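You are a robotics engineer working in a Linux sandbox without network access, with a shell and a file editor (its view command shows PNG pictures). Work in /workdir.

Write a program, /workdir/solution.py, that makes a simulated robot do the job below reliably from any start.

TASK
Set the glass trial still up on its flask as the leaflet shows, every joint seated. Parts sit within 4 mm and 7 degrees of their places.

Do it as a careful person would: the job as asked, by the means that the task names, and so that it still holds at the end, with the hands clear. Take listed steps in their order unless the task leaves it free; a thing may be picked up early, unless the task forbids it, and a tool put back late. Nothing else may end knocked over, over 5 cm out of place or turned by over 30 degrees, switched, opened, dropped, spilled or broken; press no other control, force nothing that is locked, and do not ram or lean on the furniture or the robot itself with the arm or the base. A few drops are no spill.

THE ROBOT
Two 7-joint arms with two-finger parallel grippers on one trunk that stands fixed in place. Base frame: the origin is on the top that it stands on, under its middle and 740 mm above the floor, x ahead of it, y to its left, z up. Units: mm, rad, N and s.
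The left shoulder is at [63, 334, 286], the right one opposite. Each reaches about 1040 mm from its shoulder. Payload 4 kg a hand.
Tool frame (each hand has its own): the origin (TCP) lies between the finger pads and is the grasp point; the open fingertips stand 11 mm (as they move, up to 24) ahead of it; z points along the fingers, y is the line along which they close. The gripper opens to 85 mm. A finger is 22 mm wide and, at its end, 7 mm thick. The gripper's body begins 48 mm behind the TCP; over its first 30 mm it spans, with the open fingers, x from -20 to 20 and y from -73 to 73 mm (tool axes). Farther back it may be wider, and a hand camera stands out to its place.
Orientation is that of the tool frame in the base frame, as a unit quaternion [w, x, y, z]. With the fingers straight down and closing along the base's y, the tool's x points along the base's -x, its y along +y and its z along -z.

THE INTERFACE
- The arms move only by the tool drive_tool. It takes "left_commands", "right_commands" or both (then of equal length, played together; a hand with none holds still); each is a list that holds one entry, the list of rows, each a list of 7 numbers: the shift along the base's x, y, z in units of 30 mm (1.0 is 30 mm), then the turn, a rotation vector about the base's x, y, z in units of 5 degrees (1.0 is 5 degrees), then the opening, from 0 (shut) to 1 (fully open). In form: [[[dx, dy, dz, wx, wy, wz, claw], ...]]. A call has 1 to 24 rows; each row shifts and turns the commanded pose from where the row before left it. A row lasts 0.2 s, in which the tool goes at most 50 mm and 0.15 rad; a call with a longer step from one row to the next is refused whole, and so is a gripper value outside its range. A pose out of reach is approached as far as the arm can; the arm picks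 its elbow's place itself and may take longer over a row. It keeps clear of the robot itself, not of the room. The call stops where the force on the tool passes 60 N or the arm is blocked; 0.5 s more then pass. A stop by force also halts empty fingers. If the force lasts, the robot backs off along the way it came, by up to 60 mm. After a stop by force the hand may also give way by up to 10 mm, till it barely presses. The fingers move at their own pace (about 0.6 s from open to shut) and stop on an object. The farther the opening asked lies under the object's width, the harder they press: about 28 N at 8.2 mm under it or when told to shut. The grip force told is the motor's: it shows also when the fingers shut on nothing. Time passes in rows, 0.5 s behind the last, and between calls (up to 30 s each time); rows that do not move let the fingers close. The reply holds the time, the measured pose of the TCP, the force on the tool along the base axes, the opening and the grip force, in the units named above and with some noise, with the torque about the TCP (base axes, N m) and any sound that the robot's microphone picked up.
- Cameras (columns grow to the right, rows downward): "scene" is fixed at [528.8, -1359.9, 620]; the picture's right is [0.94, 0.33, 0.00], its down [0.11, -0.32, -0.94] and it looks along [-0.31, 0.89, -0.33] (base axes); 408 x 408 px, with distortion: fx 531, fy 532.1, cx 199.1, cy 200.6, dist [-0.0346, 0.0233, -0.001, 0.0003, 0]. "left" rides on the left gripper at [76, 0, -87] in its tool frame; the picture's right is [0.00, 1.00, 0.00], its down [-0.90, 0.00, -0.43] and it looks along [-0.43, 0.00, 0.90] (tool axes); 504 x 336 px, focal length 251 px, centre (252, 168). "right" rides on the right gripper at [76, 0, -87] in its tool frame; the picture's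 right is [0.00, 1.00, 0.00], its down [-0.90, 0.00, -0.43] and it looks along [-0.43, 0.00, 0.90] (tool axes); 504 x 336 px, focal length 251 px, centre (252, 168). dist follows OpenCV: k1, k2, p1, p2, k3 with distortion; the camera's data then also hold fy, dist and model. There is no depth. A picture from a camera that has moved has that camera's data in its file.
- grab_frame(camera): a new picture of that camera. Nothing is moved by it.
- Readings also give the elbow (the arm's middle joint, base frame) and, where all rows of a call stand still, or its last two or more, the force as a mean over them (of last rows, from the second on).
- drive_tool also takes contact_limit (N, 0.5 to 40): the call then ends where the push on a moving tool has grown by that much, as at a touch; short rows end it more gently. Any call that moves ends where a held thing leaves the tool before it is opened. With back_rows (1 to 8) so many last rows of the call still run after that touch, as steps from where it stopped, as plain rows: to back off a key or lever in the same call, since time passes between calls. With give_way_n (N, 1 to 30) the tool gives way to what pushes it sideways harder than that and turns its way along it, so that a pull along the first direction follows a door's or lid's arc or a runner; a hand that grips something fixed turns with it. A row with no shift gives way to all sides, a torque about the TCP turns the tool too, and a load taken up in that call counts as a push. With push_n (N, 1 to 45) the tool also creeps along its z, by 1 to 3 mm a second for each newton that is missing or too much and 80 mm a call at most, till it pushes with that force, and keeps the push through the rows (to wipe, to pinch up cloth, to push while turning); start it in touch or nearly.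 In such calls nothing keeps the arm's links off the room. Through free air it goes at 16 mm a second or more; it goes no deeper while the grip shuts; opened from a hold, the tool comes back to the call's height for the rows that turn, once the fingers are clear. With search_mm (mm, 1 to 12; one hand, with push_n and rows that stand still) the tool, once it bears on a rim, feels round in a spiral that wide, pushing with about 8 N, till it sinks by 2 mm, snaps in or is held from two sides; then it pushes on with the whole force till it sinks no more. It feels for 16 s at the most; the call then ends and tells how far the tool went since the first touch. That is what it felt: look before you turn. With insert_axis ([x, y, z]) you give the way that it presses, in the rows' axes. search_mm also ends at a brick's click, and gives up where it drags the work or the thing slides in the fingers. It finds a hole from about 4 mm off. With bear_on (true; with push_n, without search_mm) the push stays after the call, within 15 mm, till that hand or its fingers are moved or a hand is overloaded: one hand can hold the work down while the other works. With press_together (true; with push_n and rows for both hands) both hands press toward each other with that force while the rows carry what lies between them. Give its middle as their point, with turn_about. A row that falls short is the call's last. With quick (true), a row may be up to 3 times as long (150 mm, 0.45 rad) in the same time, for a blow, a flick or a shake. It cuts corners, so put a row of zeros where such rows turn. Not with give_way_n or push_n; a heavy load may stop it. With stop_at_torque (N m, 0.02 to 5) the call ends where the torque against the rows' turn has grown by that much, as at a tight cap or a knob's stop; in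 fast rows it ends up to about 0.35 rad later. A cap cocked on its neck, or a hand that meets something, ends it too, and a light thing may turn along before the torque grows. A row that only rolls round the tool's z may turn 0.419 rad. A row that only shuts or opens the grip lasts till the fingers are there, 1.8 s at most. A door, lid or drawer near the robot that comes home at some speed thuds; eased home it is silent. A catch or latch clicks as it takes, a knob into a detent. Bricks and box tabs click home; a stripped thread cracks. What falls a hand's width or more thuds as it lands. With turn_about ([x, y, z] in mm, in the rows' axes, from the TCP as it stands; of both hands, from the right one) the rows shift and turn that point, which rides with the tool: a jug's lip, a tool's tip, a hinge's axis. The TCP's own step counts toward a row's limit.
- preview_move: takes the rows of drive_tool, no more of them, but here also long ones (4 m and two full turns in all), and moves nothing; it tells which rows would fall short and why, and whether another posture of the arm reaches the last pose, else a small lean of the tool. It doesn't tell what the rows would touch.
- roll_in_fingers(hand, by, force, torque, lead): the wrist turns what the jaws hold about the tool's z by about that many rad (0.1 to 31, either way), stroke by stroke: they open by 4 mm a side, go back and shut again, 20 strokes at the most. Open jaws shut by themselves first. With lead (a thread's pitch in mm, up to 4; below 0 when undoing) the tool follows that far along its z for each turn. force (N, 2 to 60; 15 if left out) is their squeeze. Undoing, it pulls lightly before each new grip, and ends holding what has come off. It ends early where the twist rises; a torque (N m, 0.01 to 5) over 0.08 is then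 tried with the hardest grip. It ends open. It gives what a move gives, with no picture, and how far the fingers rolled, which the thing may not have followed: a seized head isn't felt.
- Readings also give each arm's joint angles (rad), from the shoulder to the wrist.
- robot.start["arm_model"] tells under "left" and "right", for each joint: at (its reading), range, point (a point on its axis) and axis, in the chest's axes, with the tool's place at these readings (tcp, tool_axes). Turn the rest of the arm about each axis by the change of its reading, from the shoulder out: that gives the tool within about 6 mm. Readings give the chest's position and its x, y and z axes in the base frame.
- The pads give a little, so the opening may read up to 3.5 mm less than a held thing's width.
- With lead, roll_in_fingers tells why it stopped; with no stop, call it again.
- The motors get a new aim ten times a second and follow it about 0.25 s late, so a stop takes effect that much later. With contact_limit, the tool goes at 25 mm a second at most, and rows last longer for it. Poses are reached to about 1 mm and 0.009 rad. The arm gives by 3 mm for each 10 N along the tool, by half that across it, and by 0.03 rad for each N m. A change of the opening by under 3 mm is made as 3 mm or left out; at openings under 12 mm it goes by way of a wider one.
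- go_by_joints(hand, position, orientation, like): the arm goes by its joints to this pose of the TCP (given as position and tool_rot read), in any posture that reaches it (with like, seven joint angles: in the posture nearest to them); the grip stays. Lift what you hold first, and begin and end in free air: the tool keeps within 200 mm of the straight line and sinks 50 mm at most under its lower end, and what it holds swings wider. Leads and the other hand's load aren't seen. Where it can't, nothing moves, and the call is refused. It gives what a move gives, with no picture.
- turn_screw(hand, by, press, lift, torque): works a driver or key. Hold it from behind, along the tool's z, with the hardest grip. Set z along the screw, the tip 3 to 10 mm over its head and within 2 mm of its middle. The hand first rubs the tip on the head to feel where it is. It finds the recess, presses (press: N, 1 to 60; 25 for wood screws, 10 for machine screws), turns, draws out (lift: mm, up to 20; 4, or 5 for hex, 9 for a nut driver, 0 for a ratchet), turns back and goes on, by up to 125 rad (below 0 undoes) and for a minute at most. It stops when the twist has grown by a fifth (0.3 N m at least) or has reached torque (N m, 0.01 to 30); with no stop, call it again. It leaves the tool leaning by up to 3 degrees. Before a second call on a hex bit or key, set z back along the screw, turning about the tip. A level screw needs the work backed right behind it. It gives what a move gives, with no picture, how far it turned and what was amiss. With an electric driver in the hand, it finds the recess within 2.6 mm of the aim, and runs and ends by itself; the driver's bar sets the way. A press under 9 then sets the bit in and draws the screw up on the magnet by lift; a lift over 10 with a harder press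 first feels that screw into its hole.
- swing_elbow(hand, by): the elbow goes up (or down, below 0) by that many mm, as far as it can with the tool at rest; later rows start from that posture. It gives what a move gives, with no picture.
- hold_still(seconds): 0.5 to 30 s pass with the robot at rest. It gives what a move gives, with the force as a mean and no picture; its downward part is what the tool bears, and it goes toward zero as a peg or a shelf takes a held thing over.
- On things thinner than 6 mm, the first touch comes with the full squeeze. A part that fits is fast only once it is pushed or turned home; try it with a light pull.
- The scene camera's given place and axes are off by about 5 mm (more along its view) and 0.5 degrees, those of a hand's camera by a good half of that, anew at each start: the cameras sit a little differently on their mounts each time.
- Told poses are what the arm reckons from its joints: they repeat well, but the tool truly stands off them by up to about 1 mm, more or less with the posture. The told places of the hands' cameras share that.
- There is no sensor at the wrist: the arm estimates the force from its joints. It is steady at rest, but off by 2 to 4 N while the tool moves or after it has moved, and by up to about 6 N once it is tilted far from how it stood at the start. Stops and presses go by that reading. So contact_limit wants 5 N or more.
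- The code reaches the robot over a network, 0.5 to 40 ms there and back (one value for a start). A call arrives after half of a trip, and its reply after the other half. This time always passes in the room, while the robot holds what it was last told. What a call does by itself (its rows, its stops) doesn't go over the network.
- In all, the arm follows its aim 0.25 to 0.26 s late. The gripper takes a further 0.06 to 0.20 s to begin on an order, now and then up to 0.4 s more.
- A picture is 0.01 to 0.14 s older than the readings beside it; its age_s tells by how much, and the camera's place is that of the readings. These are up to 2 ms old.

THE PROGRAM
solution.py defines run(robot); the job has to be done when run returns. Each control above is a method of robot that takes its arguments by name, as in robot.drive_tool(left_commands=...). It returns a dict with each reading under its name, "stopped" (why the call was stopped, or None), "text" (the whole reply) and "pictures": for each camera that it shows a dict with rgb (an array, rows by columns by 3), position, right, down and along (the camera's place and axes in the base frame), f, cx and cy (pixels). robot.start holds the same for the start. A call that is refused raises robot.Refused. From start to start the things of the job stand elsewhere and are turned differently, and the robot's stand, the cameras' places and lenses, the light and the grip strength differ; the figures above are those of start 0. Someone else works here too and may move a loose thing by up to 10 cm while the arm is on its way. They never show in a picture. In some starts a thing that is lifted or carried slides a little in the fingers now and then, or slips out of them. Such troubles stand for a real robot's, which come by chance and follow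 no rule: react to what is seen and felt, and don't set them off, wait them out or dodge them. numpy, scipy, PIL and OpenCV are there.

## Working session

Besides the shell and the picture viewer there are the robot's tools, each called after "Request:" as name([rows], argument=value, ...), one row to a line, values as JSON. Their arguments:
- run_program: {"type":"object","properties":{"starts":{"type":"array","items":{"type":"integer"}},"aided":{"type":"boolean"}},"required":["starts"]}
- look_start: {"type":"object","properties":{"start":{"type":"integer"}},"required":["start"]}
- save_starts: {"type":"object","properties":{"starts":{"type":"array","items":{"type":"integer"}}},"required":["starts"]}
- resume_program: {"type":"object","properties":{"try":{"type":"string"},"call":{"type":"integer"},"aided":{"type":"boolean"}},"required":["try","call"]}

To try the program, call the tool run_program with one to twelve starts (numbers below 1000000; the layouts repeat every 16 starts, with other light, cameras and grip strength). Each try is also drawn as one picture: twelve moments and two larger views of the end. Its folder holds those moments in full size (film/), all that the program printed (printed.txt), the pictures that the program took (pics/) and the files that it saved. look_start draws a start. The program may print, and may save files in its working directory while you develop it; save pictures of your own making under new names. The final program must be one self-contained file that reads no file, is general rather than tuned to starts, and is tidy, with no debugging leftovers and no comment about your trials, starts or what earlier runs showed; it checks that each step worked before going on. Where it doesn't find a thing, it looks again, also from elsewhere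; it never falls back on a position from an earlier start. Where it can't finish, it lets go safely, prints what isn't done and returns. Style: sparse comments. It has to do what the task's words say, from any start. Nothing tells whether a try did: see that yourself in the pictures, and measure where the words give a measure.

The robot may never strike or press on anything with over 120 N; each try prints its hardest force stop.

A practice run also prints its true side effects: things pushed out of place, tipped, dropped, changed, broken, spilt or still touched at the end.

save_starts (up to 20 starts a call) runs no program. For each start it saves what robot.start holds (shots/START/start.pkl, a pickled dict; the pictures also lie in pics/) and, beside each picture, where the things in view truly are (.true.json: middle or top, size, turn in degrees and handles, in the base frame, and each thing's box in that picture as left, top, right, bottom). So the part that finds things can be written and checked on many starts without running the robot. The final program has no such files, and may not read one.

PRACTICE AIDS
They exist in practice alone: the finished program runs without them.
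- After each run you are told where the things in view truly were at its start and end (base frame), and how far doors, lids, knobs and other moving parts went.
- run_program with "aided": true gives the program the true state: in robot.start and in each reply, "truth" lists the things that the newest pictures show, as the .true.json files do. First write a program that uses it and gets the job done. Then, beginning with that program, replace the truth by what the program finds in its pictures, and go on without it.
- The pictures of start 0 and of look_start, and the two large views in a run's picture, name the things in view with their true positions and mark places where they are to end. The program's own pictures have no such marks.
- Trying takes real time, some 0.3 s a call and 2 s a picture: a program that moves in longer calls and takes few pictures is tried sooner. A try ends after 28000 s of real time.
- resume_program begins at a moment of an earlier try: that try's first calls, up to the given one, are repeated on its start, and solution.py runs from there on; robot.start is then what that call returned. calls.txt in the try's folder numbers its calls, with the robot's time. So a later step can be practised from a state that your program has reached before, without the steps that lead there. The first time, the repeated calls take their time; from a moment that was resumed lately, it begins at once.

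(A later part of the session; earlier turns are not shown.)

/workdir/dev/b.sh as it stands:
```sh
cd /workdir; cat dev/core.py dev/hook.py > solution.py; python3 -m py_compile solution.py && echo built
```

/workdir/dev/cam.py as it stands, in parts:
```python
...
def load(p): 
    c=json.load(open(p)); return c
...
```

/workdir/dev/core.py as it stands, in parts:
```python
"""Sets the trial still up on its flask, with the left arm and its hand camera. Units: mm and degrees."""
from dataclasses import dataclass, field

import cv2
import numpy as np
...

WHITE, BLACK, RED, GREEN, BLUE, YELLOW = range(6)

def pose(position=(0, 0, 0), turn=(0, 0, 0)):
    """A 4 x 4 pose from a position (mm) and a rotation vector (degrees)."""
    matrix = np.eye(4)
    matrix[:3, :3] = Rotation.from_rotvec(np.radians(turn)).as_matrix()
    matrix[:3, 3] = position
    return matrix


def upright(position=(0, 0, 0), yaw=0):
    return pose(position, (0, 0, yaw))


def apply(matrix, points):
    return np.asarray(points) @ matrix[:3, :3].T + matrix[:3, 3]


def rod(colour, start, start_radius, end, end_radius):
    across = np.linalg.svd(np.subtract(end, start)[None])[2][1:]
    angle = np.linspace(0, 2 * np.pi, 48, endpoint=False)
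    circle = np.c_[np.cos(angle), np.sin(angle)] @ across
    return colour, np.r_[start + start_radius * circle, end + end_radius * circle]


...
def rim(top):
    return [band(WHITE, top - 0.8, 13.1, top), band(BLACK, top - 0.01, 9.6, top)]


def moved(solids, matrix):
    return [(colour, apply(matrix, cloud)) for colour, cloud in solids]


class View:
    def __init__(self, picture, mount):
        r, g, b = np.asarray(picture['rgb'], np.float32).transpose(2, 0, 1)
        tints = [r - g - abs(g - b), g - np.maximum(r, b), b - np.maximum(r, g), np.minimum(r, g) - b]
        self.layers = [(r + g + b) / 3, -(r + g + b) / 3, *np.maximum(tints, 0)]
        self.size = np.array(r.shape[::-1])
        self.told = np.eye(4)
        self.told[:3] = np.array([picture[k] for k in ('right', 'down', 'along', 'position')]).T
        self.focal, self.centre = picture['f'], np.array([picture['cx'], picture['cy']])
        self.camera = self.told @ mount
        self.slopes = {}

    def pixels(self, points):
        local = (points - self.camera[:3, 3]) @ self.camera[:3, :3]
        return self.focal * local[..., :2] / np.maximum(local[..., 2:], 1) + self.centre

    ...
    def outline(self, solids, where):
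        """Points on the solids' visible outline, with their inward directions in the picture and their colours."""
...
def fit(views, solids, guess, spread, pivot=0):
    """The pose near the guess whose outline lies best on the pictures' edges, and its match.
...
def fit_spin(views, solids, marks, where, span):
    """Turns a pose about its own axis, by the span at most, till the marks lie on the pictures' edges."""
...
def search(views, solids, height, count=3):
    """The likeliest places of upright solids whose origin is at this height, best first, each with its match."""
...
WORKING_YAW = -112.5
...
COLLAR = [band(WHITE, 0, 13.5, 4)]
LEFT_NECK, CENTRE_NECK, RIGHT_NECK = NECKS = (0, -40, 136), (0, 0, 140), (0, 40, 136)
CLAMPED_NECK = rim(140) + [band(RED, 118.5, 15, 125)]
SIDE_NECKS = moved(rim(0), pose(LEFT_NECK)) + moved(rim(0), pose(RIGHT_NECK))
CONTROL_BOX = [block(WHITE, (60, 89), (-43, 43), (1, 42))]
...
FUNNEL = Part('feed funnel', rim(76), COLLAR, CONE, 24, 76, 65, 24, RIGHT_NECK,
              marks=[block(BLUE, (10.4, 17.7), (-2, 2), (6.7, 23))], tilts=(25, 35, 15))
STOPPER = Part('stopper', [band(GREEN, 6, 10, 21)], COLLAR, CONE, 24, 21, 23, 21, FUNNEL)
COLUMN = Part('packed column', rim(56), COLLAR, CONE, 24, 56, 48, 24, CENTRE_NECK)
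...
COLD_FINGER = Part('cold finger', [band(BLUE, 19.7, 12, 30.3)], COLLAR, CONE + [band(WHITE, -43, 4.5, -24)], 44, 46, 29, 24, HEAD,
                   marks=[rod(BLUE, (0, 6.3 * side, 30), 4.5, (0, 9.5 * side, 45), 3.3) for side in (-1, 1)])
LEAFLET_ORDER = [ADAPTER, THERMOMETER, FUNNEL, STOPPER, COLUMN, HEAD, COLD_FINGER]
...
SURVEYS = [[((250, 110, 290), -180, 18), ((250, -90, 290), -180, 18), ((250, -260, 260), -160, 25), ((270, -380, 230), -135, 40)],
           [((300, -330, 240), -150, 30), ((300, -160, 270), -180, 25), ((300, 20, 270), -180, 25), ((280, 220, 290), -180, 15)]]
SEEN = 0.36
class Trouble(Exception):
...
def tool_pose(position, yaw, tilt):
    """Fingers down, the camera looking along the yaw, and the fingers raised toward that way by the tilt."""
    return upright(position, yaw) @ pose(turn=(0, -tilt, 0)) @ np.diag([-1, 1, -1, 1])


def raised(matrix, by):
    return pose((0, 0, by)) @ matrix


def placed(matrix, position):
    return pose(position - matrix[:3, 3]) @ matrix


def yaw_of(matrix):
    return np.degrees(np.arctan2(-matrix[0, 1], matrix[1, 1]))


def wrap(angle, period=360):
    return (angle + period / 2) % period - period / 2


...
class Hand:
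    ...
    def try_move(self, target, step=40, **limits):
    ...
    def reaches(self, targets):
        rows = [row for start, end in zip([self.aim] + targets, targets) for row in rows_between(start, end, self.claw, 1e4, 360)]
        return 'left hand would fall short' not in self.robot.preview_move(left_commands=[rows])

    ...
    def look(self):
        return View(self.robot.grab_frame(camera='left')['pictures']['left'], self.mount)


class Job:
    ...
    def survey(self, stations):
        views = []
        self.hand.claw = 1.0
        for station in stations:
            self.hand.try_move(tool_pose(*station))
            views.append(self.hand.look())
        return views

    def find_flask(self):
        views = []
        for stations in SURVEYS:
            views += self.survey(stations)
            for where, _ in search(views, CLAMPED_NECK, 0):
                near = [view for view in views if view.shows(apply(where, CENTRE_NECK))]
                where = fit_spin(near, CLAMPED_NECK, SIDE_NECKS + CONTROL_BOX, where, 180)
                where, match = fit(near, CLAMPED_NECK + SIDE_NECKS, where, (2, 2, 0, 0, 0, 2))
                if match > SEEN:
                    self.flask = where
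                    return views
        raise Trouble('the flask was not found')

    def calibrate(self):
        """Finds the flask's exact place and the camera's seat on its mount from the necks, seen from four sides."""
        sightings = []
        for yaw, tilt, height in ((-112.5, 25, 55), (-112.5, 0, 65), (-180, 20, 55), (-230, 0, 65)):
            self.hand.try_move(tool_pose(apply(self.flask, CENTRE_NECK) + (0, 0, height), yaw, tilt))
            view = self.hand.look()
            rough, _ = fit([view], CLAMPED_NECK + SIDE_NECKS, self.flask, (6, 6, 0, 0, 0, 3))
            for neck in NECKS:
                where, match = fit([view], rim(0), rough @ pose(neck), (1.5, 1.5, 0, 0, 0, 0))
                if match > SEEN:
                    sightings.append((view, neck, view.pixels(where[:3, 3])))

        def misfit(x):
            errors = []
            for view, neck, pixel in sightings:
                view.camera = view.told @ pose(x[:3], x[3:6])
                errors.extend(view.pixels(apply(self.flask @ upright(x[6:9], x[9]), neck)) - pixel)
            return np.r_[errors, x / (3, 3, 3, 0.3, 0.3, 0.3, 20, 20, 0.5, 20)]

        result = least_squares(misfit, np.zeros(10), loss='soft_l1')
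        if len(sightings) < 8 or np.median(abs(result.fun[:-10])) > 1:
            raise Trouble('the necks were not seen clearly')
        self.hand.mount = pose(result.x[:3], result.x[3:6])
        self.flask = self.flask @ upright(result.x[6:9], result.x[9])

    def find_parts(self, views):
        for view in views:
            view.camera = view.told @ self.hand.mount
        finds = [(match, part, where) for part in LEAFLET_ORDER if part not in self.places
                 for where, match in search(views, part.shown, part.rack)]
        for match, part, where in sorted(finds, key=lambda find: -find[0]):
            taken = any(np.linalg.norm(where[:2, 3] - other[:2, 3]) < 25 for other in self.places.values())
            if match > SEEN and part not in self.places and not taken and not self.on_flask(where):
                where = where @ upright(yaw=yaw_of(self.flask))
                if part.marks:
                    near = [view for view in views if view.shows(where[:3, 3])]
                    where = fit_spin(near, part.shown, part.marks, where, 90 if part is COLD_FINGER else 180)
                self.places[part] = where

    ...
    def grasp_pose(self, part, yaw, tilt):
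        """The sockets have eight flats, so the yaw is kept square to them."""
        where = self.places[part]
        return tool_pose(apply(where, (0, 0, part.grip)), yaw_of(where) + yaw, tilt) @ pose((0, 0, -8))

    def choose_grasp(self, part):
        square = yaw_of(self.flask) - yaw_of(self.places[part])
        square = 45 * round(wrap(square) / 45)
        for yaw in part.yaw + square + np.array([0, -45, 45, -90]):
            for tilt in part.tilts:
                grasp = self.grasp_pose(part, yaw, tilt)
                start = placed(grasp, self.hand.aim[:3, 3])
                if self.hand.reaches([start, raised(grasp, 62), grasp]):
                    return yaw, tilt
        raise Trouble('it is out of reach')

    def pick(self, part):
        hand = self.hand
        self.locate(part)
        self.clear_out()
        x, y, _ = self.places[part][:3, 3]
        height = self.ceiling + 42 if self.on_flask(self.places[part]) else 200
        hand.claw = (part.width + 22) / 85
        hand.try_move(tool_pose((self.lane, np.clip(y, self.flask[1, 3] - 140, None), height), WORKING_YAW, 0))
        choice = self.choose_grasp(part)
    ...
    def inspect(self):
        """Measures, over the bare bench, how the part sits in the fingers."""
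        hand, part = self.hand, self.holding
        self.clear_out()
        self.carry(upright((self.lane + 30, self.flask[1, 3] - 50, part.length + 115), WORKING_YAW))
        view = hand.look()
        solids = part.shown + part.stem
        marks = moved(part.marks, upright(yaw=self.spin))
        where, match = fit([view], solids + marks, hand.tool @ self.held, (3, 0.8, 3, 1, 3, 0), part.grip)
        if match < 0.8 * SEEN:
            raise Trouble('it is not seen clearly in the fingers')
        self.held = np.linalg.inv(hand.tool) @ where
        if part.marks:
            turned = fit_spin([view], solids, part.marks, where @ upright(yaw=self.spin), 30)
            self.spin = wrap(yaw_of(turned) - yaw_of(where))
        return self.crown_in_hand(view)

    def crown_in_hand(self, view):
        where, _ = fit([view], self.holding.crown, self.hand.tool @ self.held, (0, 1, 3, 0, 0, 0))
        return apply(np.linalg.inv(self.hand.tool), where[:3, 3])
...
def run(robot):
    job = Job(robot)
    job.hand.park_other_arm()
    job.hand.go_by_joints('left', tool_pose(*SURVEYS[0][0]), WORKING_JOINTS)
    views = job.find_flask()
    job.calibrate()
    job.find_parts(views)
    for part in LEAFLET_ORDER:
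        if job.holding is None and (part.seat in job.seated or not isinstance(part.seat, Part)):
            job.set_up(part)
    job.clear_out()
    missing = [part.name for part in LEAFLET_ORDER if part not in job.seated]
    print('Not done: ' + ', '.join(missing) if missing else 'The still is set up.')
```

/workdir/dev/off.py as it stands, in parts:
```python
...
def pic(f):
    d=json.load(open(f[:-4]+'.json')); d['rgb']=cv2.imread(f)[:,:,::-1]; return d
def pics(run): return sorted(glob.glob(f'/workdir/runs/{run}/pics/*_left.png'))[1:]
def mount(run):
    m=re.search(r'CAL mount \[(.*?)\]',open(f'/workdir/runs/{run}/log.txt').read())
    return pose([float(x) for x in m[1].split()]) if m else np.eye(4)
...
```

View /workdir/pics/m1.png

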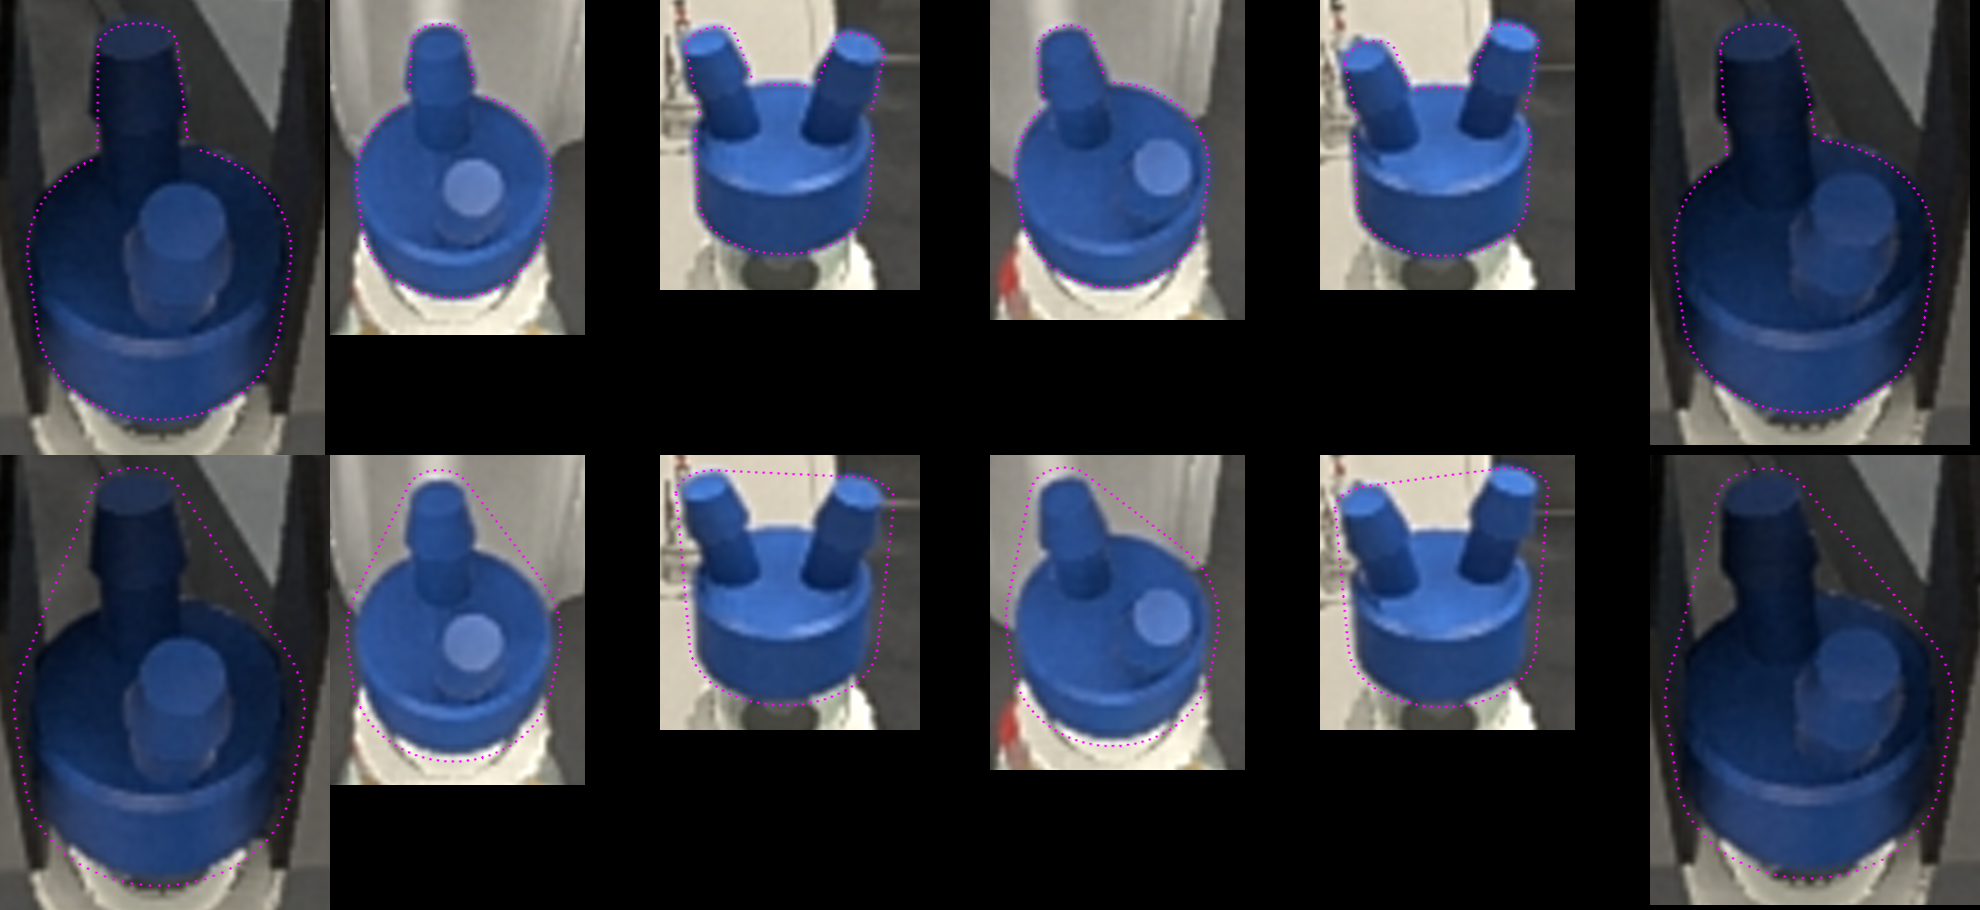

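```bash
cd /workdir; python3 - <<'E'
s=open('dev/core.py').read()
def rep(a,b):
    global s
    assert s.count(a)==1,(a,s.count(a)); s=s.replace(a,b)
rep("WHITE, BLACK, RED, GREEN, BLUE, YELLOW = range(6)","WHITE, BLACK, RED, GREEN, BLUE, YELLOW, LIGHT_BLUE = range(7)")
rep("""        self.layers = [(r + g + b) / 3, -(r + g + b) / 3, *np.maximum(tints, 0)]
""","""        self.layers = [(r + g + b) / 3, -(r + g + b) / 3, *np.maximum(tints, 0), np.clip(4 * tints[2] - 20, 0, b)]
""")
a=s.index("    def find_flask(self):"); b=s.index("    def find_parts(")
s=s[:a]+'''    def find_flask(self):
        """The camera is not calibrated yet, so each picture is searched by itself."""
        for stations in SURVEYS:
            views = self.survey(stations)
            finds = []
            for view in views:
                for where, _ in search([view], CLAMPED_NECK, 0, 1):
                    where = fit_spin([view], CLAMPED_NECK, SIDE_NECKS + CONTROL_BOX, where, 180)
                    finds.append(fit([view], CLAMPED_NECK + SIDE_NECKS, where, (3, 3, 3, 0, 0, 2)))
            where, match = max(finds, key=lambda find: find[1], default=(None, 0))
            if match > SEEN and self.calibrate(upright((*where[:2, 3], 0), yaw_of(where))):
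                return views
        raise Trouble('the flask was not found')

    def calibrate(self, flask):
        """Finds the flask's exact place and the camera's seat on its mount from the necks, seen from four sides."""
        views = []
        for yaw, tilt, height in ((-112.5, 25, 55), (-112.5, 0, 65), (-180, 20, 55), (-230, 0, 65)):
            self.hand.try_move(tool_pose(apply(flask, CENTRE_NECK) + (0, 0, height), yaw, tilt))
            views.append(self.hand.look())

        def misfit(x):
            errors = []
            for view in views:
                view.camera = view.told @ pose(x[:3], x[3:6])
            for view, neck, pixel in sightings:
                errors.extend(view.pixels(apply(flask @ upright(x[6:9], x[9]), neck)) - pixel)
            return np.r_[errors, x / (3, 3, 6, 0.3, 0.3, 0.3, 20, 20, 0.5, 20)]

        for doubt in ((7, 7, 5, 0, 0, 3), (4, 4, 2, 0, 0, 2)):
            sightings = []
            for view in views:
                rough, _ = fit([view], CLAMPED_NECK + SIDE_NECKS, flask, doubt)
                for neck in NECKS:
                    where, match = fit([view], rim(0), rough @ pose(neck), (1.5, 1.5, 0, 0, 0, 0))
                    if match > SEEN:
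                        sightings.append((view, neck, view.pixels(where[:3, 3])))
            x = least_squares(misfit, np.zeros(10), loss='cauchy').x
            agreeing = (abs(misfit(x)[:-10]).reshape(-1, 2).max(1) < 1.5).sum()
            flask = upright((*apply(flask, x[6:9])[:2], 0), yaw_of(flask) + x[9])
        self.hand.mount, self.flask = pose(x[:3], x[3:6]), flask
        return agreeing >= 8

'''+s[b:]
rep("    job.calibrate()\n","")
a=s.index("    def choose_grasp("); b=s.index("    def pick(")
s=s[:a]+'''    def choose_grasp(self, part):
        square = 45 * round(wrap(yaw_of(self.flask) - yaw_of(self.places[part])) / 45)
        for margin, turn, tilt in product((8, 0), (0, -45, 45, -90), part.tilts):
            grasp = self.grasp_pose(part, part.yaw + square + turn, tilt)
            around = [pose(np.multiply(margin, way)) @ grasp for way in ((-1, -1, 0), (-1, 1, 0), (0, 0, -1))]
            if self.hand.reaches([placed(grasp, self.hand.aim[:3, 3]), raised(grasp, 60), *around]):
                return part.yaw + square + turn, tilt
        raise Trouble('it is out of reach')

'''+s[b:]
rep("from dataclasses import dataclass, field\n","from dataclasses import dataclass, field\nfrom itertools import product\n")
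rep("CONE, 24, 21, 23, 21, FUNNEL)","CONE, 24, 21, 24, 21, FUNNEL, tilts=(15, 25, 5, 35))")
open('dev/core.py','w').write(s)
E
cd dev; cat >> off.py <<'E'
PN={p.name:p for p in LEAFLET_ORDER}
def records(run):
    """(part, caller, [picture files], fitted pose, truth pose, truth tilt)"""
    P=pics(run); i=-1; part=None; o=[]; got=[]
    for l in open(f'/workdir/runs/{run}/log.txt'):
        if l.startswith('====='): part=PN[l[6:].strip()]
        if ' PIC ' in l: i+=1; got.append(P[i])
        m=re.match(r'    fit (pick|inspect|check_seated) \[(.*?)\] yaw (\S+) lean \[(.*?)\].*true \[(.*?)\] y(\S+) t(\S+)',l)
        if m:
            f=lambda t:np.array([float(x) for x in t.split()]); ln=f(m[4])
            o.append((part,m[1],got[-2:] if m[1]=='check_seated' and part.marks else got[-1:],pose(f(m[2]),(-ln[1],ln[0],0))@upright(yaw=float(m[3])),upright(f(m[5]),float(m[6])),float(m[7])))
    return o
def runs(*pre): return [d.split('/')[-1] for p in pre for d in sorted(glob.glob(f'/workdir/runs/{p}_start*'))]
E
cat > v9.py <<'E'
from off import *
D=[]
for r in runs('010'):
    for part,c,fs,F,T,t in records(r):
        if part is COLD_FINGER:
            W=F@upright(yaw=yaw_of(T)-yaw_of(F))
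            for f in fs:
                v=View(pic(f),mount(r)); D.append((v,fit([v],part.shown+part.marks,W,(.5,.5,.5,0,0,0))[0]))
g=dict(y0=5.7,y1=7.8,z1=37.5,y2=9.8,z2=45,r0=3,r1=3.9,r2=2.9,r3=2.7)
def B(g):
    o=[]
    for s in(-1,1):
        a,b,c=np.array([(0,s*g['y0'],30),(0,s*g['y1'],g['z1']),(0,s*g['y2'],g['z2'])])
        o+=[rod(BLUE,a,g['r0'],b,g['r0']),rod(BLUE,b,g['r1'],c,g['r2'])]
    return o
def Tp(g): return [rod(LIGHT_BLUE,(0,s*g['y2'],g['z2']),g['r3'],(0,s*(g['y2']+.027),g['z2']+.1),g['r3']) for s in(-1,1)]
def sc(g):
    t=0
    for v,W in D:
        for S in (COLD_FINGER.crown+B(g),Tp(g)):
            p,*r=v.outline(S,W); t+=v.match(p[None],*r,.7)[0]*(1 if len(S)>2 else .3)
    return t/len(D)
for st in(.4,.15):
    for p in g: g[p]=max((sc({**g,p:g[p]+k*st}),g[p]+k*st) for k in range(-2,3))[1]
    print({k:round(v,2) for k,v in g.items()},sc(g))
E
python3 v9.py
```

```text
{'y0': 6.1, 'y1': 7.8, 'z1': 37.5, 'y2': 9.8, 'z2': 45.4, 'r0': 3.8, 'r1': 4.3, 'r2': 3.3, 'r3': 3.1} 0.7584139068527931
{'y0': 6.25, 'y1': 7.5, 'z1': 37.8, 'y2': 9.8, 'z2': 45.4, 'r0': 4.1, 'r1': 4.15, 'r2': 3.15, 'r3': 3.25} 0.7629939868543426
```

```bash
cd /workdir; python3 - <<'E'
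s=open('dev/core.py').read()
def rep(a,b):
    global s
    assert s.count(a)==1,(a,s.count(a)); s=s.replace(a,b)
rep("marks=[rod(BLUE, (0, 6.3 * side, 30), 4.5, (0, 9.5 * side, 45), 3.3) for side in (-1, 1)])","marks=BARB + moved(BARB, upright(yaw=180)))")
rep("LEFT_NECK, CENTRE_NECK, RIGHT_NECK = NECKS","""BARB = [rod(BLUE, (0, 6, 30), 3.3, (0, 7.7, 37.6), 3.3), rod(BLUE, (0, 7.7, 37.6), 4.1, (0, 9.8, 45.4), 3.2),
        rod(LIGHT_BLUE, (0, 9.8, 45.4), 3.1, (0, 9.83, 45.5), 3.1)]
LEFT_NECK, CENTRE_NECK, RIGHT_NECK = NECKS""")
open('dev/core.py','w').write(s)
E
cd dev; cat > v10.py <<'E'
from off import *
from collections import defaultdict
E=defaultdict(list)
for r in runs(*sys.argv[1:]):
    for part,c,fs,F,T,t in records(r):
        if part.marks:
            V=[View(pic(f),mount(r)) for f in fs]
            W=F@upright(yaw=yaw_of(T)-yaw_of(F)+1.3)
            S=part.shown+(part.stem if c=='inspect' else [])
            e=wrap(yaw_of(fit_spin(V,S,part.marks,W,30))-yaw_of(T)); E[part.name,c].append(e)
            if abs(e)>2.5 or abs(yaw_of(T))>4: print(r,part.name,c,'true',round(yaw_of(T)),'err',round(e,1))
for k,e in E.items(): print(k,len(e),np.mean(e).round(1),np.std(e).round(1),np.abs(e).max().round(1))
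E
python3 v10.py 010
```

```text
010_start15 still head inspect true 45 err 0.3
010_start16 still head inspect true 45 err 0.3
010_start17 feed funnel pick true 0 err -4.1
010_start17 feed funnel inspect true 2 err -3.5
010_start17 still head inspect true 45 err -0.4
010_start19 still head inspect true 45 err 0.4
010_start19 cold finger check_seated true 13 err -1.7
010_start19 cold finger pick true 13 err -0.4
010_start19 cold finger inspect true -11 err 0.7
010_start19 cold finger check_seated true -5 err 1.0
010_start21 still head inspect true 45 err 0.1
010_start22 feed funnel inspect true 0 err -3.2
010_start22 still head inspect true 45 err 0.2
010_start23 still head inspect true 45 err 0.2
010_start24 still head inspect true 45 err -0.1
010_start25 still head inspect true 44 err 1.1
('feed funnel', 'pick') 9 -0.6 1.4 4.1
('feed funnel', 'inspect') 9 -1.1 1.4 3.5
('feed funnel', 'check_seated') 9 0.5 0.7 1.2
('still head', 'pick') 9 0.0 0.4 0.6
('still head', 'inspect') 9 0.2 0.4 1.1
('still head', 'check_seated') 9 0.1 0.4 0.8
('cold finger', 'pick') 10 -0.8 0.3 1.3
('cold finger', 'inspect') 10 -0.3 0.4 0.8
('cold finger', 'check_seated') 10 -0.3 0.8 1.7
```

```bash
cd /workdir; python3 - <<'E'
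s=open('dev/core.py').read()
def rep(a,b):
    global s
    assert s.count(a)==1,(a,s.count(a)); s=s.replace(a,b)
rep("""            self.spin = wrap(yaw_of(turned) - yaw_of(where))
""","""            self.spin = wrap(yaw_of(turned) - yaw_of(where))
            off_flat = wrap(self.spin + WORKING_YAW, 45)
            if part is not COLD_FINGER and abs(off_flat) < 5:
                self.spin -= off_flat
""")
open('dev/core.py','w').write(s)
E
sh dev/b.sh
```

```text
built
```

Request:
run_program(starts=[18,20,26,27,28,29,30,31,32,33,34,35], aided=true)

```text
start 18: the program ran to its end; ended at 242 s after 190 calls; force stops 0; side effects: none; picture: runs/011_start18/film.png
truly, at the start (base frame, mm): packed column middle [165.0, 137.0, 66.0], turned 90.0 degrees; still head middle [171.0, -371.0, 68.0], turned 90.0 degrees; cold finger middle [165.0, 5.0, 51.0], turned 90.0 degrees; thermometer adapter middle [165.0, 71.0, 52.0], turned 90.0 degrees; thermometer middle [165.0, -502.0, 81.0], turned 90.0 degrees; feed funnel middle [166.0, -437.0, 76.0], turned 90.0 degrees; stopper middle [165.0, -305.0, 49.0], turned 90.0 degrees
truly, at the end (base frame, mm): packed column middle [115.0, -150.0, 156.0], turned 90.0 degrees; still head middle [121.0, -150.0, 214.0], turned 90.0 degrees; cold finger middle [115.0, -150.0, 257.0], turned 91.0 degrees; thermometer adapter middle [114.0, -190.0, 138.0], turned 90.0 degrees; thermometer middle [114.0, -190.0, 148.0], turned 90.0 degrees; feed funnel middle [117.0, -110.0, 162.0], turned 90.0 degrees; stopper middle [115.0, -110.0, 211.0], turned 90.0 degrees; trial still leaflet middle [-162.0, -324.0, 133.0], turned 86.0 degrees
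The still is set up.

start 20: the program ran to its end; ended at 270 s after 222 calls; force stops 0; side effects: none; picture: runs/011_start20/film.png
truly, at the start (base frame, mm): packed column middle [165.0, 137.0, 66.0], turned 90.0 degrees; still head middle [171.0, -371.0, 68.0], turned 90.0 degrees; cold finger middle [165.0, 5.0, 51.0], turned 90.0 degrees; thermometer adapter middle [165.0, 71.0, 52.0], turned 90.0 degrees; thermometer middle [165.0, -502.0, 81.0], turned 90.0 degrees; feed funnel middle [167.0, -437.0, 76.0], turned 90.0 degrees; stopper middle [165.0, -305.0, 49.0], turned 90.0 degrees
truly, at the end (base frame, mm): packed column middle [115.0, -150.0, 156.0], turned 90.0 degrees; still head middle [122.0, -150.0, 214.0], turned 90.0 degrees; cold finger middle [116.0, -150.0, 257.0], turned 90.0 degrees; thermometer adapter middle [115.0, -190.0, 138.0], turned 90.0 degrees; thermometer middle [115.0, -190.0, 148.0], turned 90.0 degrees; feed funnel middle [117.0, -110.0, 162.0], turned 91.0 degrees; stopper middle [115.0, -110.0, 211.0], turned 90.0 degrees; trial still leaflet middle [-154.0, -436.0, 133.0], turned 79.0 degrees
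still head: it slid in the fingers
cold finger: it sits askew
The still is set up.

start 26: the program ran to its end; ended at 273 s after 214 calls; force stops 0; side effects: none; picture: runs/011_start26/film.png
truly, at the start (base frame, mm): packed column middle [165.0, 137.0, 66.0], turned 90.0 degrees; still head middle [171.0, -371.0, 68.0], turned 90.0 degrees; cold finger middle [165.0, 5.0, 51.0], turned 90.0 degrees; thermometer adapter middle [165.0, 71.0, 52.0], turned 90.0 degrees; thermometer middle [165.0, -502.0, 81.0], turned 90.0 degrees; feed funnel middle [167.0, -437.0, 76.0], turned 90.0 degrees; stopper middle [165.0, -305.0, 49.0], turned 90.0 degrees
truly, at the end (base frame, mm): packed column middle [115.0, -150.0, 156.0], turned 90.0 degrees; still head middle [121.0, -150.0, 214.0], turned 90.0 degrees; cold finger middle [116.0, -150.0, 257.0], turned 90.0 degrees; thermometer adapter middle [115.0, -191.0, 138.0], turned 90.0 degrees; thermometer middle [115.0, -192.0, 148.0], turned 79.0 degrees; feed funnel middle [116.0, -110.0, 162.0], turned 91.0 degrees; stopper middle [115.0, -110.0, 211.0], turned 75.0 degrees; trial still leaflet middle [-168.0, -361.0, 133.0], turned 92.0 degrees
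cold finger: it sits askew
The still is set up.

start 27: the program ran to its end; ended at 234 s after 190 calls; force stops 0; side effects: none; picture: runs/011_start27/film.png
truly, at the start (base frame, mm): packed column middle [165.0, 137.0, 66.0], turned 90.0 degrees; still head middle [171.0, -371.0, 68.0], turned 90.0 degrees; cold finger middle [165.0, 5.0, 51.0], turned 90.0 degrees; thermometer adapter middle [165.0, 71.0, 52.0], turned 90.0 degrees; thermometer middle [165.0, -502.0, 81.0], turned 90.0 degrees; feed funnel middle [166.0, -437.0, 76.0], turned 90.0 degrees; stopper middle [165.0, -305.0, 49.0], turned 90.0 degrees
truly, at the end (base frame, mm): packed column middle [115.0, -150.0, 156.0], turned 90.0 degrees; still head middle [122.0, -150.0, 214.0], turned 90.0 degrees; cold finger middle [116.0, -149.0, 257.0], turned 89.0 degrees; thermometer adapter middle [115.0, -190.0, 138.0], turned 90.0 degrees; thermometer middle [115.0, -190.0, 148.0], turned 90.0 degrees; feed funnel middle [117.0, -110.0, 162.0], turned 91.0 degrees; stopper middle [115.0, -111.0, 211.0], turned 90.0 degrees; trial still leaflet middle [-132.0, -433.0, 133.0], turned 91.0 degrees
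The still is set up.

start 28: the program ran to its end; ended at 223 s after 190 calls; force stops 0; side effects: none; picture: runs/011_start28/film.png
truly, at the start (base frame, mm): packed column middle [165.0, 137.0, 66.0], turned 90.0 degrees; still head middle [171.0, -371.0, 68.0], turned 90.0 degrees; cold finger middle [165.0, 5.0, 51.0], turned 90.0 degrees; thermometer adapter middle [165.0, 71.0, 52.0], turned 90.0 degrees; thermometer middle [165.0, -502.0, 81.0], turned 90.0 degrees; feed funnel middle [166.0, -437.0, 76.0], turned 90.0 degrees; stopper middle [165.0, -305.0, 49.0], turned 90.0 degrees
truly, at the end (base frame, mm): packed column middle [115.0, -150.0, 156.0], turned 90.0 degrees; still head middle [121.0, -150.0, 214.0], turned 90.0 degrees; cold finger middle [115.0, -150.0, 257.0], turned 90.0 degrees; thermometer adapter middle [115.0, -190.0, 138.0], turned 91.0 degrees; thermometer middle [115.0, -190.0, 148.0], turned 89.0 degrees; feed funnel middle [117.0, -110.0, 162.0], turned 90.0 degrees; stopper middle [115.0, -110.0, 211.0], turned 90.0 degrees; trial still leaflet middle [-155.0, -345.0, 133.0], turned 78.0 degrees
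The still is set up.

start 29: the program ran to its end; ended at 230 s after 190 calls; force stops 0; side effects: none; picture: runs/011_start29/film.png
truly, at the start (base frame, mm): packed column middle [165.0, 137.0, 66.0], turned 90.0 degrees; still head middle [171.0, -371.0, 68.0], turned 90.0 degrees; cold finger middle [165.0, 5.0, 51.0], turned 90.0 degrees; thermometer adapter middle [165.0, 71.0, 52.0], turned 90.0 degrees; thermometer middle [165.0, -502.0, 81.0], turned 90.0 degrees; feed funnel middle [167.0, -437.0, 76.0], turned 90.0 degrees; stopper middle [165.0, -305.0, 49.0], turned 90.0 degrees
truly, at the end (base frame, mm): packed column middle [115.0, -150.0, 156.0], turned 90.0 degrees; still head middle [121.0, -150.0, 214.0], turned 90.0 degrees; cold finger middle [116.0, -150.0, 257.0], turned 90.0 degrees; thermometer adapter middle [115.0, -191.0, 138.0], turned 90.0 degrees; thermometer middle [115.0, -191.0, 148.0], turned 90.0 degrees; feed funnel middle [117.0, -110.0, 162.0], turned 91.0 degrees; stopper middle [115.0, -110.0, 211.0], turned 90.0 degrees; trial still leaflet middle [-182.0, -410.0, 133.0], turned 87.0 degrees
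The still is set up.

start 30: the program ran to its end; ended at 234 s after 190 calls; force stops 0; side effects: none; picture: runs/011_start30/film.png
truly, at the start (base frame, mm): packed column middle [165.0, 137.0, 66.0], turned 90.0 degrees; still head middle [171.0, -371.0, 68.0], turned 90.0 degrees; cold finger middle [165.0, 5.0, 51.0], turned 90.0 degrees; thermometer adapter middle [165.0, 71.0, 52.0], turned 90.0 degrees; thermometer middle [165.0, -502.0, 81.0], turned 90.0 degrees; feed funnel middle [166.0, -437.0, 76.0], turned 90.0 degrees; stopper middle [165.0, -305.0, 49.0], turned 90.0 degrees
truly, at the end (base frame, mm): packed column middle [115.0, -150.0, 156.0], turned 90.0 degrees; still head middle [122.0, -150.0, 214.0], turned 90.0 degrees; cold finger middle [116.0, -150.0, 257.0], turned 90.0 degrees; thermometer adapter middle [115.0, -191.0, 138.0], turned 90.0 degrees; thermometer middle [115.0, -191.0, 148.0], turned 90.0 degrees; feed funnel middle [117.0, -110.0, 162.0], turned 91.0 degrees; stopper middle [115.0, -111.0, 211.0], turned 90.0 degrees; trial still leaflet middle [-166.0, -432.0, 133.0], turned 85.0 degrees
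The still is set up.

start 31: the program ran to its end; ended at 235 s after 190 calls; force stops 0; side effects: none; picture: runs/011_start31/film.png
truly, at the start (base frame, mm): packed column middle [165.0, 137.0, 66.0], turned 90.0 degrees; still head middle [171.0, -371.0, 68.0], turned 90.0 degrees; cold finger middle [165.0, 5.0, 51.0], turned 90.0 degrees; thermometer adapter middle [165.0, 71.0, 52.0], turned 90.0 degrees; thermometer middle [165.0, -502.0, 81.0], turned 90.0 degrees; feed funnel middle [167.0, -437.0, 76.0], turned 90.0 degrees; stopper middle [165.0, -305.0, 49.0], turned 90.0 degrees
truly, at the end (base frame, mm): packed column middle [115.0, -150.0, 156.0], turned 90.0 degrees; still head middle [121.0, -150.0, 214.0], turned 90.0 degrees; cold finger middle [115.0, -150.0, 257.0], turned 91.0 degrees; thermometer adapter middle [115.0, -190.0, 138.0], turned 91.0 degrees; thermometer middle [115.0, -189.0, 148.0], turned 80.0 degrees; feed funnel middle [117.0, -110.0, 162.0], turned 90.0 degrees; stopper middle [115.0, -111.0, 211.0], turned 90.0 degrees; trial still leaflet middle [-154.0, -407.0, 133.0], turned 90.0 degrees
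The still is set up.

start 32: the program ran to its end; ended at 233 s after 190 calls; force stops 0; side effects: none; picture: runs/011_start32/film.png
truly, at the start (base frame, mm): packed column middle [165.0, 137.0, 66.0], turned 90.0 degrees; still head middle [171.0, -371.0, 68.0], turned 90.0 degrees; cold finger middle [165.0, 5.0, 51.0], turned 90.0 degrees; thermometer adapter middle [165.0, 71.0, 52.0], turned 90.0 degrees; thermometer middle [165.0, -502.0, 81.0], turned 90.0 degrees; feed funnel middle [166.0, -437.0, 76.0], turned 90.0 degrees; stopper middle [165.0, -305.0, 49.0], turned 90.0 degrees
truly, at the end (base frame, mm): packed column middle [115.0, -150.0, 156.0], turned 90.0 degrees; still head middle [122.0, -150.0, 214.0], turned 90.0 degrees; cold finger middle [116.0, -150.0, 257.0], turned 89.0 degrees; thermometer adapter middle [116.0, -189.0, 138.0], turned 90.0 degrees; thermometer middle [116.0, -189.0, 148.0], turned 100.0 degrees; feed funnel middle [117.0, -110.0, 162.0], turned 90.0 degrees; stopper middle [115.0, -110.0, 211.0], turned 90.0 degrees; trial still leaflet middle [-173.0, -340.0, 133.0], turned 87.0 degrees
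The still is set up.

start 33: the program ran to its end; ended at 231 s after 190 calls; force stops 0; side effects: none; picture: runs/011_start33/film.png
truly, at the start (base frame, mm): packed column middle [165.0, 137.0, 66.0], turned 90.0 degrees; still head middle [171.0, -371.0, 68.0], turned 90.0 degrees; cold finger middle [165.0, 5.0, 51.0], turned 90.0 degrees; thermometer adapter middle [165.0, 71.0, 52.0], turned 90.0 degrees; thermometer middle [165.0, -502.0, 81.0], turned 90.0 degrees; feed funnel middle [167.0, -437.0, 76.0], turned 90.0 degrees; stopper middle [165.0, -305.0, 49.0], turned 90.0 degrees
truly, at the end (base frame, mm): packed column middle [115.0, -150.0, 156.0], turned 90.0 degrees; still head middle [122.0, -150.0, 214.0], turned 90.0 degrees; cold finger middle [116.0, -150.0, 257.0], turned 91.0 degrees; thermometer adapter middle [116.0, -190.0, 138.0], turned 90.0 degrees; thermometer middle [116.0, -191.0, 148.0], turned 90.0 degrees; feed funnel middle [117.0, -110.0, 162.0], turned 91.0 degrees; stopper middle [115.0, -111.0, 211.0], turned 90.0 degrees; trial still leaflet middle [-160.0, -483.0, 133.0], turned 97.0 degrees
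The still is set up.

start 34: the program ran to its end; ended at 235 s after 190 calls; force stops 0; side effects: none; picture: runs/011_start34/film.png
truly, at the start (base frame, mm): packed column middle [165.0, 137.0, 66.0], turned 90.0 degrees; cold finger middle [165.0, 5.0, 51.0], turned 90.0 degrees; thermometer adapter middle [165.0, 71.0, 52.0], turned 90.0 degrees; thermometer middle [165.0, -502.0, 81.0], turned 90.0 degrees; stopper middle [165.0, -305.0, 49.0], turned 90.0 degrees
truly, at the end (base frame, mm): packed column middle [115.0, -150.0, 156.0], turned 90.0 degrees; still head middle [121.0, -150.0, 214.0], turned 90.0 degrees; cold finger middle [115.0, -150.0, 257.0], turned 90.0 degrees; thermometer adapter middle [116.0, -190.0, 138.0], turned 90.0 degrees; thermometer middle [115.0, -190.0, 148.0], turned 90.0 degrees; feed funnel middle [117.0, -110.0, 162.0], turned 89.0 degrees; stopper middle [115.0, -111.0, 211.0], turned 90.0 degrees; trial still leaflet middle [-162.0, -324.0, 133.0], turned 86.0 degrees
The still is set up.

start 35: the program ran to its end; ended at 227 s after 190 calls; force stops 0; side effects: none; picture: runs/011_start35/film.png
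truly, at the start (base frame, mm): packed column middle [165.0, 137.0, 66.0], turned 90.0 degrees; still head middle [171.0, -371.0, 68.0], turned 90.0 degrees; cold finger middle [165.0, 5.0, 51.0], turned 90.0 degrees; thermometer adapter middle [165.0, 71.0, 52.0], turned 90.0 degrees; thermometer middle [165.0, -502.0, 81.0], turned 90.0 degrees; feed funnel middle [167.0, -437.0, 76.0], turned 90.0 degrees; stopper middle [165.0, -305.0, 49.0], turned 90.0 degrees
truly, at the end (base frame, mm): packed column middle [115.0, -150.0, 156.0], turned 90.0 degrees; still head middle [122.0, -150.0, 214.0], turned 90.0 degrees; cold finger middle [116.0, -150.0, 257.0], turned 92.0 degrees; thermometer adapter middle [116.0, -189.0, 138.0], turned 90.0 degrees; thermometer middle [116.0, -189.0, 148.0], turned 80.0 degrees; feed funnel middle [117.0, -110.0, 162.0], turned 91.0 degrees; stopper middle [115.0, -111.0, 211.0], turned 90.0 degrees; trial still leaflet middle [-149.0, -338.0, 133.0], turned 102.0 degrees
The still is set up.
```

```bash
cd /workdir; head -30 dev/e1.py; echo ----; head -30 dev/e2.py; ls pics runs/003_start1 | head -60; python3 - <<'E'
import json,glob
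for s in range(16):
    for f in sorted(glob.glob(f'/workdir/shots/{s}/pics/*.true.json')):
        T=json.load(open(f)); T=T if isinstance(T,list) else T.get('things',T)
        L=[t for t in T if 'leaflet' in t['name']]
        if L: print(s,f.split('_')[-1][:5],L[0]['centre'],L[0]['yaw'],L[0].get('box'),end=' | ')
    print()
E
```

```text
PLANS={1: [('right', [-27.4, -598.1, 290.2], [[0.87779, -0.07918, -0.47245], [-0.06972, -0.99686, 0.03752], [-0.47394, 0.0, -0.88056]], [-1.012, 0.006, 0.36, 2.041, 0.494, 1.279, 1.104]), ('right', [-125.0, -643.0, 266.4], [[0.87082, 0.13712, -0.4721], [0.12054, -0.99055, -0.06535], [-0.4766, -0.0, -0.87912]], [-1.203, 0.063, 0.539, 2.077, 0.559, 0.931, 1.554]), ('right', [-139.6, -541.0, 266.4], [[0.87779, -0.07918, -0.47245], [-0.06972, -0.99686, 0.03752], [-0.47394, 0.0, -0.88056]], [-1.187, -0.126, 0.562, 2.232, 0.65, 1.065, 1.33]), ('right', [-93.9, -638.7, 181.6], [[0.90044, 0.13712, -0.41281], [0.12464, -0.99055, -0.05714], [-0.41675, -0.0, -0.90902]], [-1.171, 0.214, 0.583, 2.232, 0.491, 0.657, 1.492]), ('right', [-108.5, -536.0, 181.6], [[0.90746, -0.07918, -0.41261], [-0.07207, -0.99686, 0.03277], [-0.4139, -0.0, -0.91032]], [-1.105, 0.039, 0.691, 2.423, 0.623, 0.725, 1.235]), ('right', [-78.4, -583.1, 99.9], [[0.97568, 0.02949, -0.21723], [0.02878, -0.99957, -0.00641], [-0.21732, 0.0, -0.9761]], [-1.442, 0.327, 0.51, 2.41, 0.128, 0.365, 1.834])], 3: [('left', [-33.0, -156.6, 283.7], [[0.7877, 0.19339, -0.58491], [0.15527, -0.98112, -0.11529], [-0.59616, -0.0, -0.80286]], [1.263, 0.44, -0.165, 1.582, -0.622, 1.177, -1.345]), ('left', [-142.0, -161.0, 265.8], [[0.67622, -0.13358, -0.72449], [-0.09114, -0.99104, 0.09765], [-0.73104, -0.0, -0.68234]], [1.353, 0.647, -0.293, 1.439, -0.676, 1.261, -1.189]), ('left', [-123.8, -240.5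, 264.9], [[0.61583, 0.38596, -0.68687], [0.25765, -0.92251, -0.28737], [-0.74456, 0.0, -0.66756]], [1.353, 0.567, -0.241, 1.598, -0.901, 0.87, -1.369]), ('left', [-119.7, -153.5, 196.9], [[0.79813, -0.13358, -0.58749], [-0.10758, -0.99104, 0.07919], [-0.59281, 0.0, -0.80534]], [1.423, 0.651, -0.23, 1.535, -0.558, 1.103, -1.187]), ('left', [-97.0, -232.0, 203.0], [[0.72749, 0.46761, -0.50209], [0.38486, -0.88393, -0.26561], [-0.56802, -0.0, -0.82302]], [1.506, 0.568, -0.1, 1.63, -0.709, 0.767, -1.592]), ('left', [-75.4, -165.0, 136.4], [[0.9356, 0.19339, -0.29539], [0.18442, -0.98112, -0.05823], [-0.30108, -0.0, -0.9536]], [1.656, 0.601, -0.006, 1.667, -0.399, 0.827, -1.59]), ('left', [-33.0, -156.6, 283.7], [[0.7877, 0.19339, -0.58491], [0.15527, -0.98112, -0.11529], [-0.59616, -0.0, -0.80286]], [1.279, 0.439, -0.142, 1.583, -0.632, 1.183, -1.337])]}
def run(robot):
    b=B(robot); st=1 if robot.start['right_position'][1]<-600 else 3
    for i,(h,p,R,q) in enumerate(PLANS[st]):
        R=Rot.from_matrix(R).as_matrix()
        if i==0:
            b.move(h,b.pose(h)[0]*[1,1,0]+[0,0,400],claw=1)
            b.joints(h,p,R,q)
        else: b.move(h,p,R,step=25)
        b.grab(h,f'leaf{st}_{i}')
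    b.grab('scene','sc')
----
PLANS=[('left', [251.4, -150.0, 335.3], [[0.99954, 0.0, -0.03021], [0.0, -1.0, 0.0], [-0.03021, 0.0, -0.99954]], [1.137, 0.514, -0.066, 1.083, 0.004, 1.556, -1.194]), ('left', [167.8, -150.0, 260.4], [[0.97887, 0.0, -0.2045], [0.0, -1.0, 0.0], [-0.2045, 0.0, -0.97887]], [1.147, 0.523, -0.132, 1.336, -0.133, 1.351, -1.23]), ('left', [113.1, -150.0, 193.9], [[0.99113, 0.0, -0.13286], [0.0, -1.0, 0.0], [-0.13286, 0.0, -0.99113]], [1.294, 0.535, -0.125, 1.532, -0.076, 1.102, -1.367]), ('left', [175.1, -150.0, 187.9], [[0.73301, 0.0, -0.68022], [0.0, -1.0, 0.0], [-0.68022, 0.0, -0.73301]], [0.835, 0.843, -0.27, 1.268, -0.437, 1.465, -0.917]), ('left', [214.7, 70.0, 152.5], [[0.9095, 0.0, -0.4157], [0.0, -1.0, 0.0], [-0.4157, 0.0, -0.9095]], [0.608, 0.44, -0.175, 1.979, -0.256, 1.055, -0.615]), ('left', [199.8, 5.0, 108.8], [[0.59846, 0.0, -0.80115], [0.0, -1.0, 0.0], [-0.80115, 0.0, -0.59846]], [0.55, 0.907, -0.236, 1.64, -0.416, 1.36, -0.516]), ('left', [199.8, 71.0, 98.8], [[0.59846, 0.0, -0.80115], [0.0, -1.0, 0.0], [-0.80115, 0.0, -0.59846]], [0.45, 0.874, -0.208, 1.788, -0.363, 1.298, -0.401]), ('left', [199.8, 137.0, 108.8], [[0.59846, 0.0, -0.80115], [0.0, -1.0, 0.0], [-0.80115, 0.0, -0.59846]], [0.341, 0.811, -0.173, 1.906, -0.294, 1.288, -0.304]), ('left', [161.1, 70.0, 147.3], [[0.99688, 0.0, 0.0789], [0.0, -1.0, 0.0], [0.0789, 0.0, -0.99688]], [1.127, 0.183, -0.173, 2.281, 0.174, 0.666, -1.434]), ('left', [153.4, 2.3, 115.3], [[0.97396, 0.22486, -0.02915], [0.22476, -0.97439, -0.00673], [-0.02991, -0.0, -0.99955]], [1.13, 0.385, -0.169, 2.124, 0.056, 0.64, -1.559]), ('left', [251.4, -50.0, 335.3], [[0.99954, 0.0, -0.03021], [0.0, -1.0, 0.0], [-0.03021, 0.0, -0.99954]], [0.933, 0.296, -0.207, 1.423, 0.033, 1.442, -1.136]), ('right', [254.3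, -400.0, 312.7], [[0.99999, 0.0, 0.00366], [0.0, -1.0, 0.0], [0.00366, 0.0, -0.99999]], [-0.183, -0.247, 0.125, 2.048, 0.03, 1.336, 0.298]), ('right', [210.2, -400.0, 161.7], [[0.94789, 0.0, -0.31861], [0.0, -1.0, 0.0], [-0.31861, 0.0, -0.94789]], [-0.183, 0.15, 0.108, 2.324, 0.091, 0.981, 0.23]), ('right', [199.8, -305.0, 98.8], [[0.59846, 0.0, -0.80115], [0.0, -1.0, 0.0], [-0.80115, 0.0, -0.59846]], [0.038, 0.783, -0.032, 2.062, -0.037, 1.225, -0.042]), ('right', [209.9, -371.0, 110.2], [[0.58877, 0.0, -0.8083], [0.0, -1.0, 0.0], [-0.8083, 0.0, -0.58877]], [-0.083, 0.771, 0.032, 2.018, 0.075, 1.291, 0.059]), ('right', [199.8, -437.0, 118.8], [[0.59846, 0.0, -0.80115], [0.0, -1.0, 0.0], [-0.80115, 0.0, -0.59846]], [-0.207, 0.743, 0.093, 2.018, 0.188, 1.289, 0.165]), ('right', [199.8, -502.0, 138.8], [[0.59846, 0.0, -0.80115], [0.0, -1.0, 0.0], [-0.80115, 0.0, -0.59846]], [-0.319, 0.721, 0.146, 1.94, 0.285, 1.354, 0.282]), ('right', [199.8, -427.9, 126.7], [[0.53052, -0.6247, -0.57298], [-0.42441, -0.78087, 0.45839], [-0.73378, 0.0, -0.67939]], [-0.492, 0.664, 0.223, 2.028, -0.101, 1.293, 0.125]), ('right', [254.3, -450.0, 312.7], [[0.99999, 0.0, 0.00366], [0.0, -1.0, 0.0], [0.00366, 0.0, -0.99999]], [-0.373, -0.191, 0.15, 2.008, 0.027, 1.319, 0.513])]
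def run(robot):
    b=B(robot); prev=None
    for i,(h,p,R,q) in enumerate(PLANS):
        R=Rot.from_matrix(R).as_matrix()
        if h!=prev:
            if prev: b.move(prev,[350,100,340])
            b.joints(h,p,R,q)
        else:
            if i in(4,): b.move(h,[230,-50,230],R,step=25)
            b.move(h,p,R,step=25)
        prev=h
        r=b.grab(h,f'v{i:02d}')
    b.grab('scene','sc')
    print(b.r.grab_frame(camera='scene').get('truth'))
pics:
a.png
all.png
b.png
c.png
m1.png
m2.png
s0.png

runs/003_start1:
calls.txt
film
film.png
leaf1_0.pkl
leaf1_0.png
leaf1_1.pkl
leaf1_1.png
leaf1_2.pkl
leaf1_2.png
leaf1_3.pkl
leaf1_3.png
leaf1_4.pkl
leaf1_4.png
leaf1_5.pkl
leaf1_5.png
pics
printed.txt
sc.pkl
sc.png
solution.py
```

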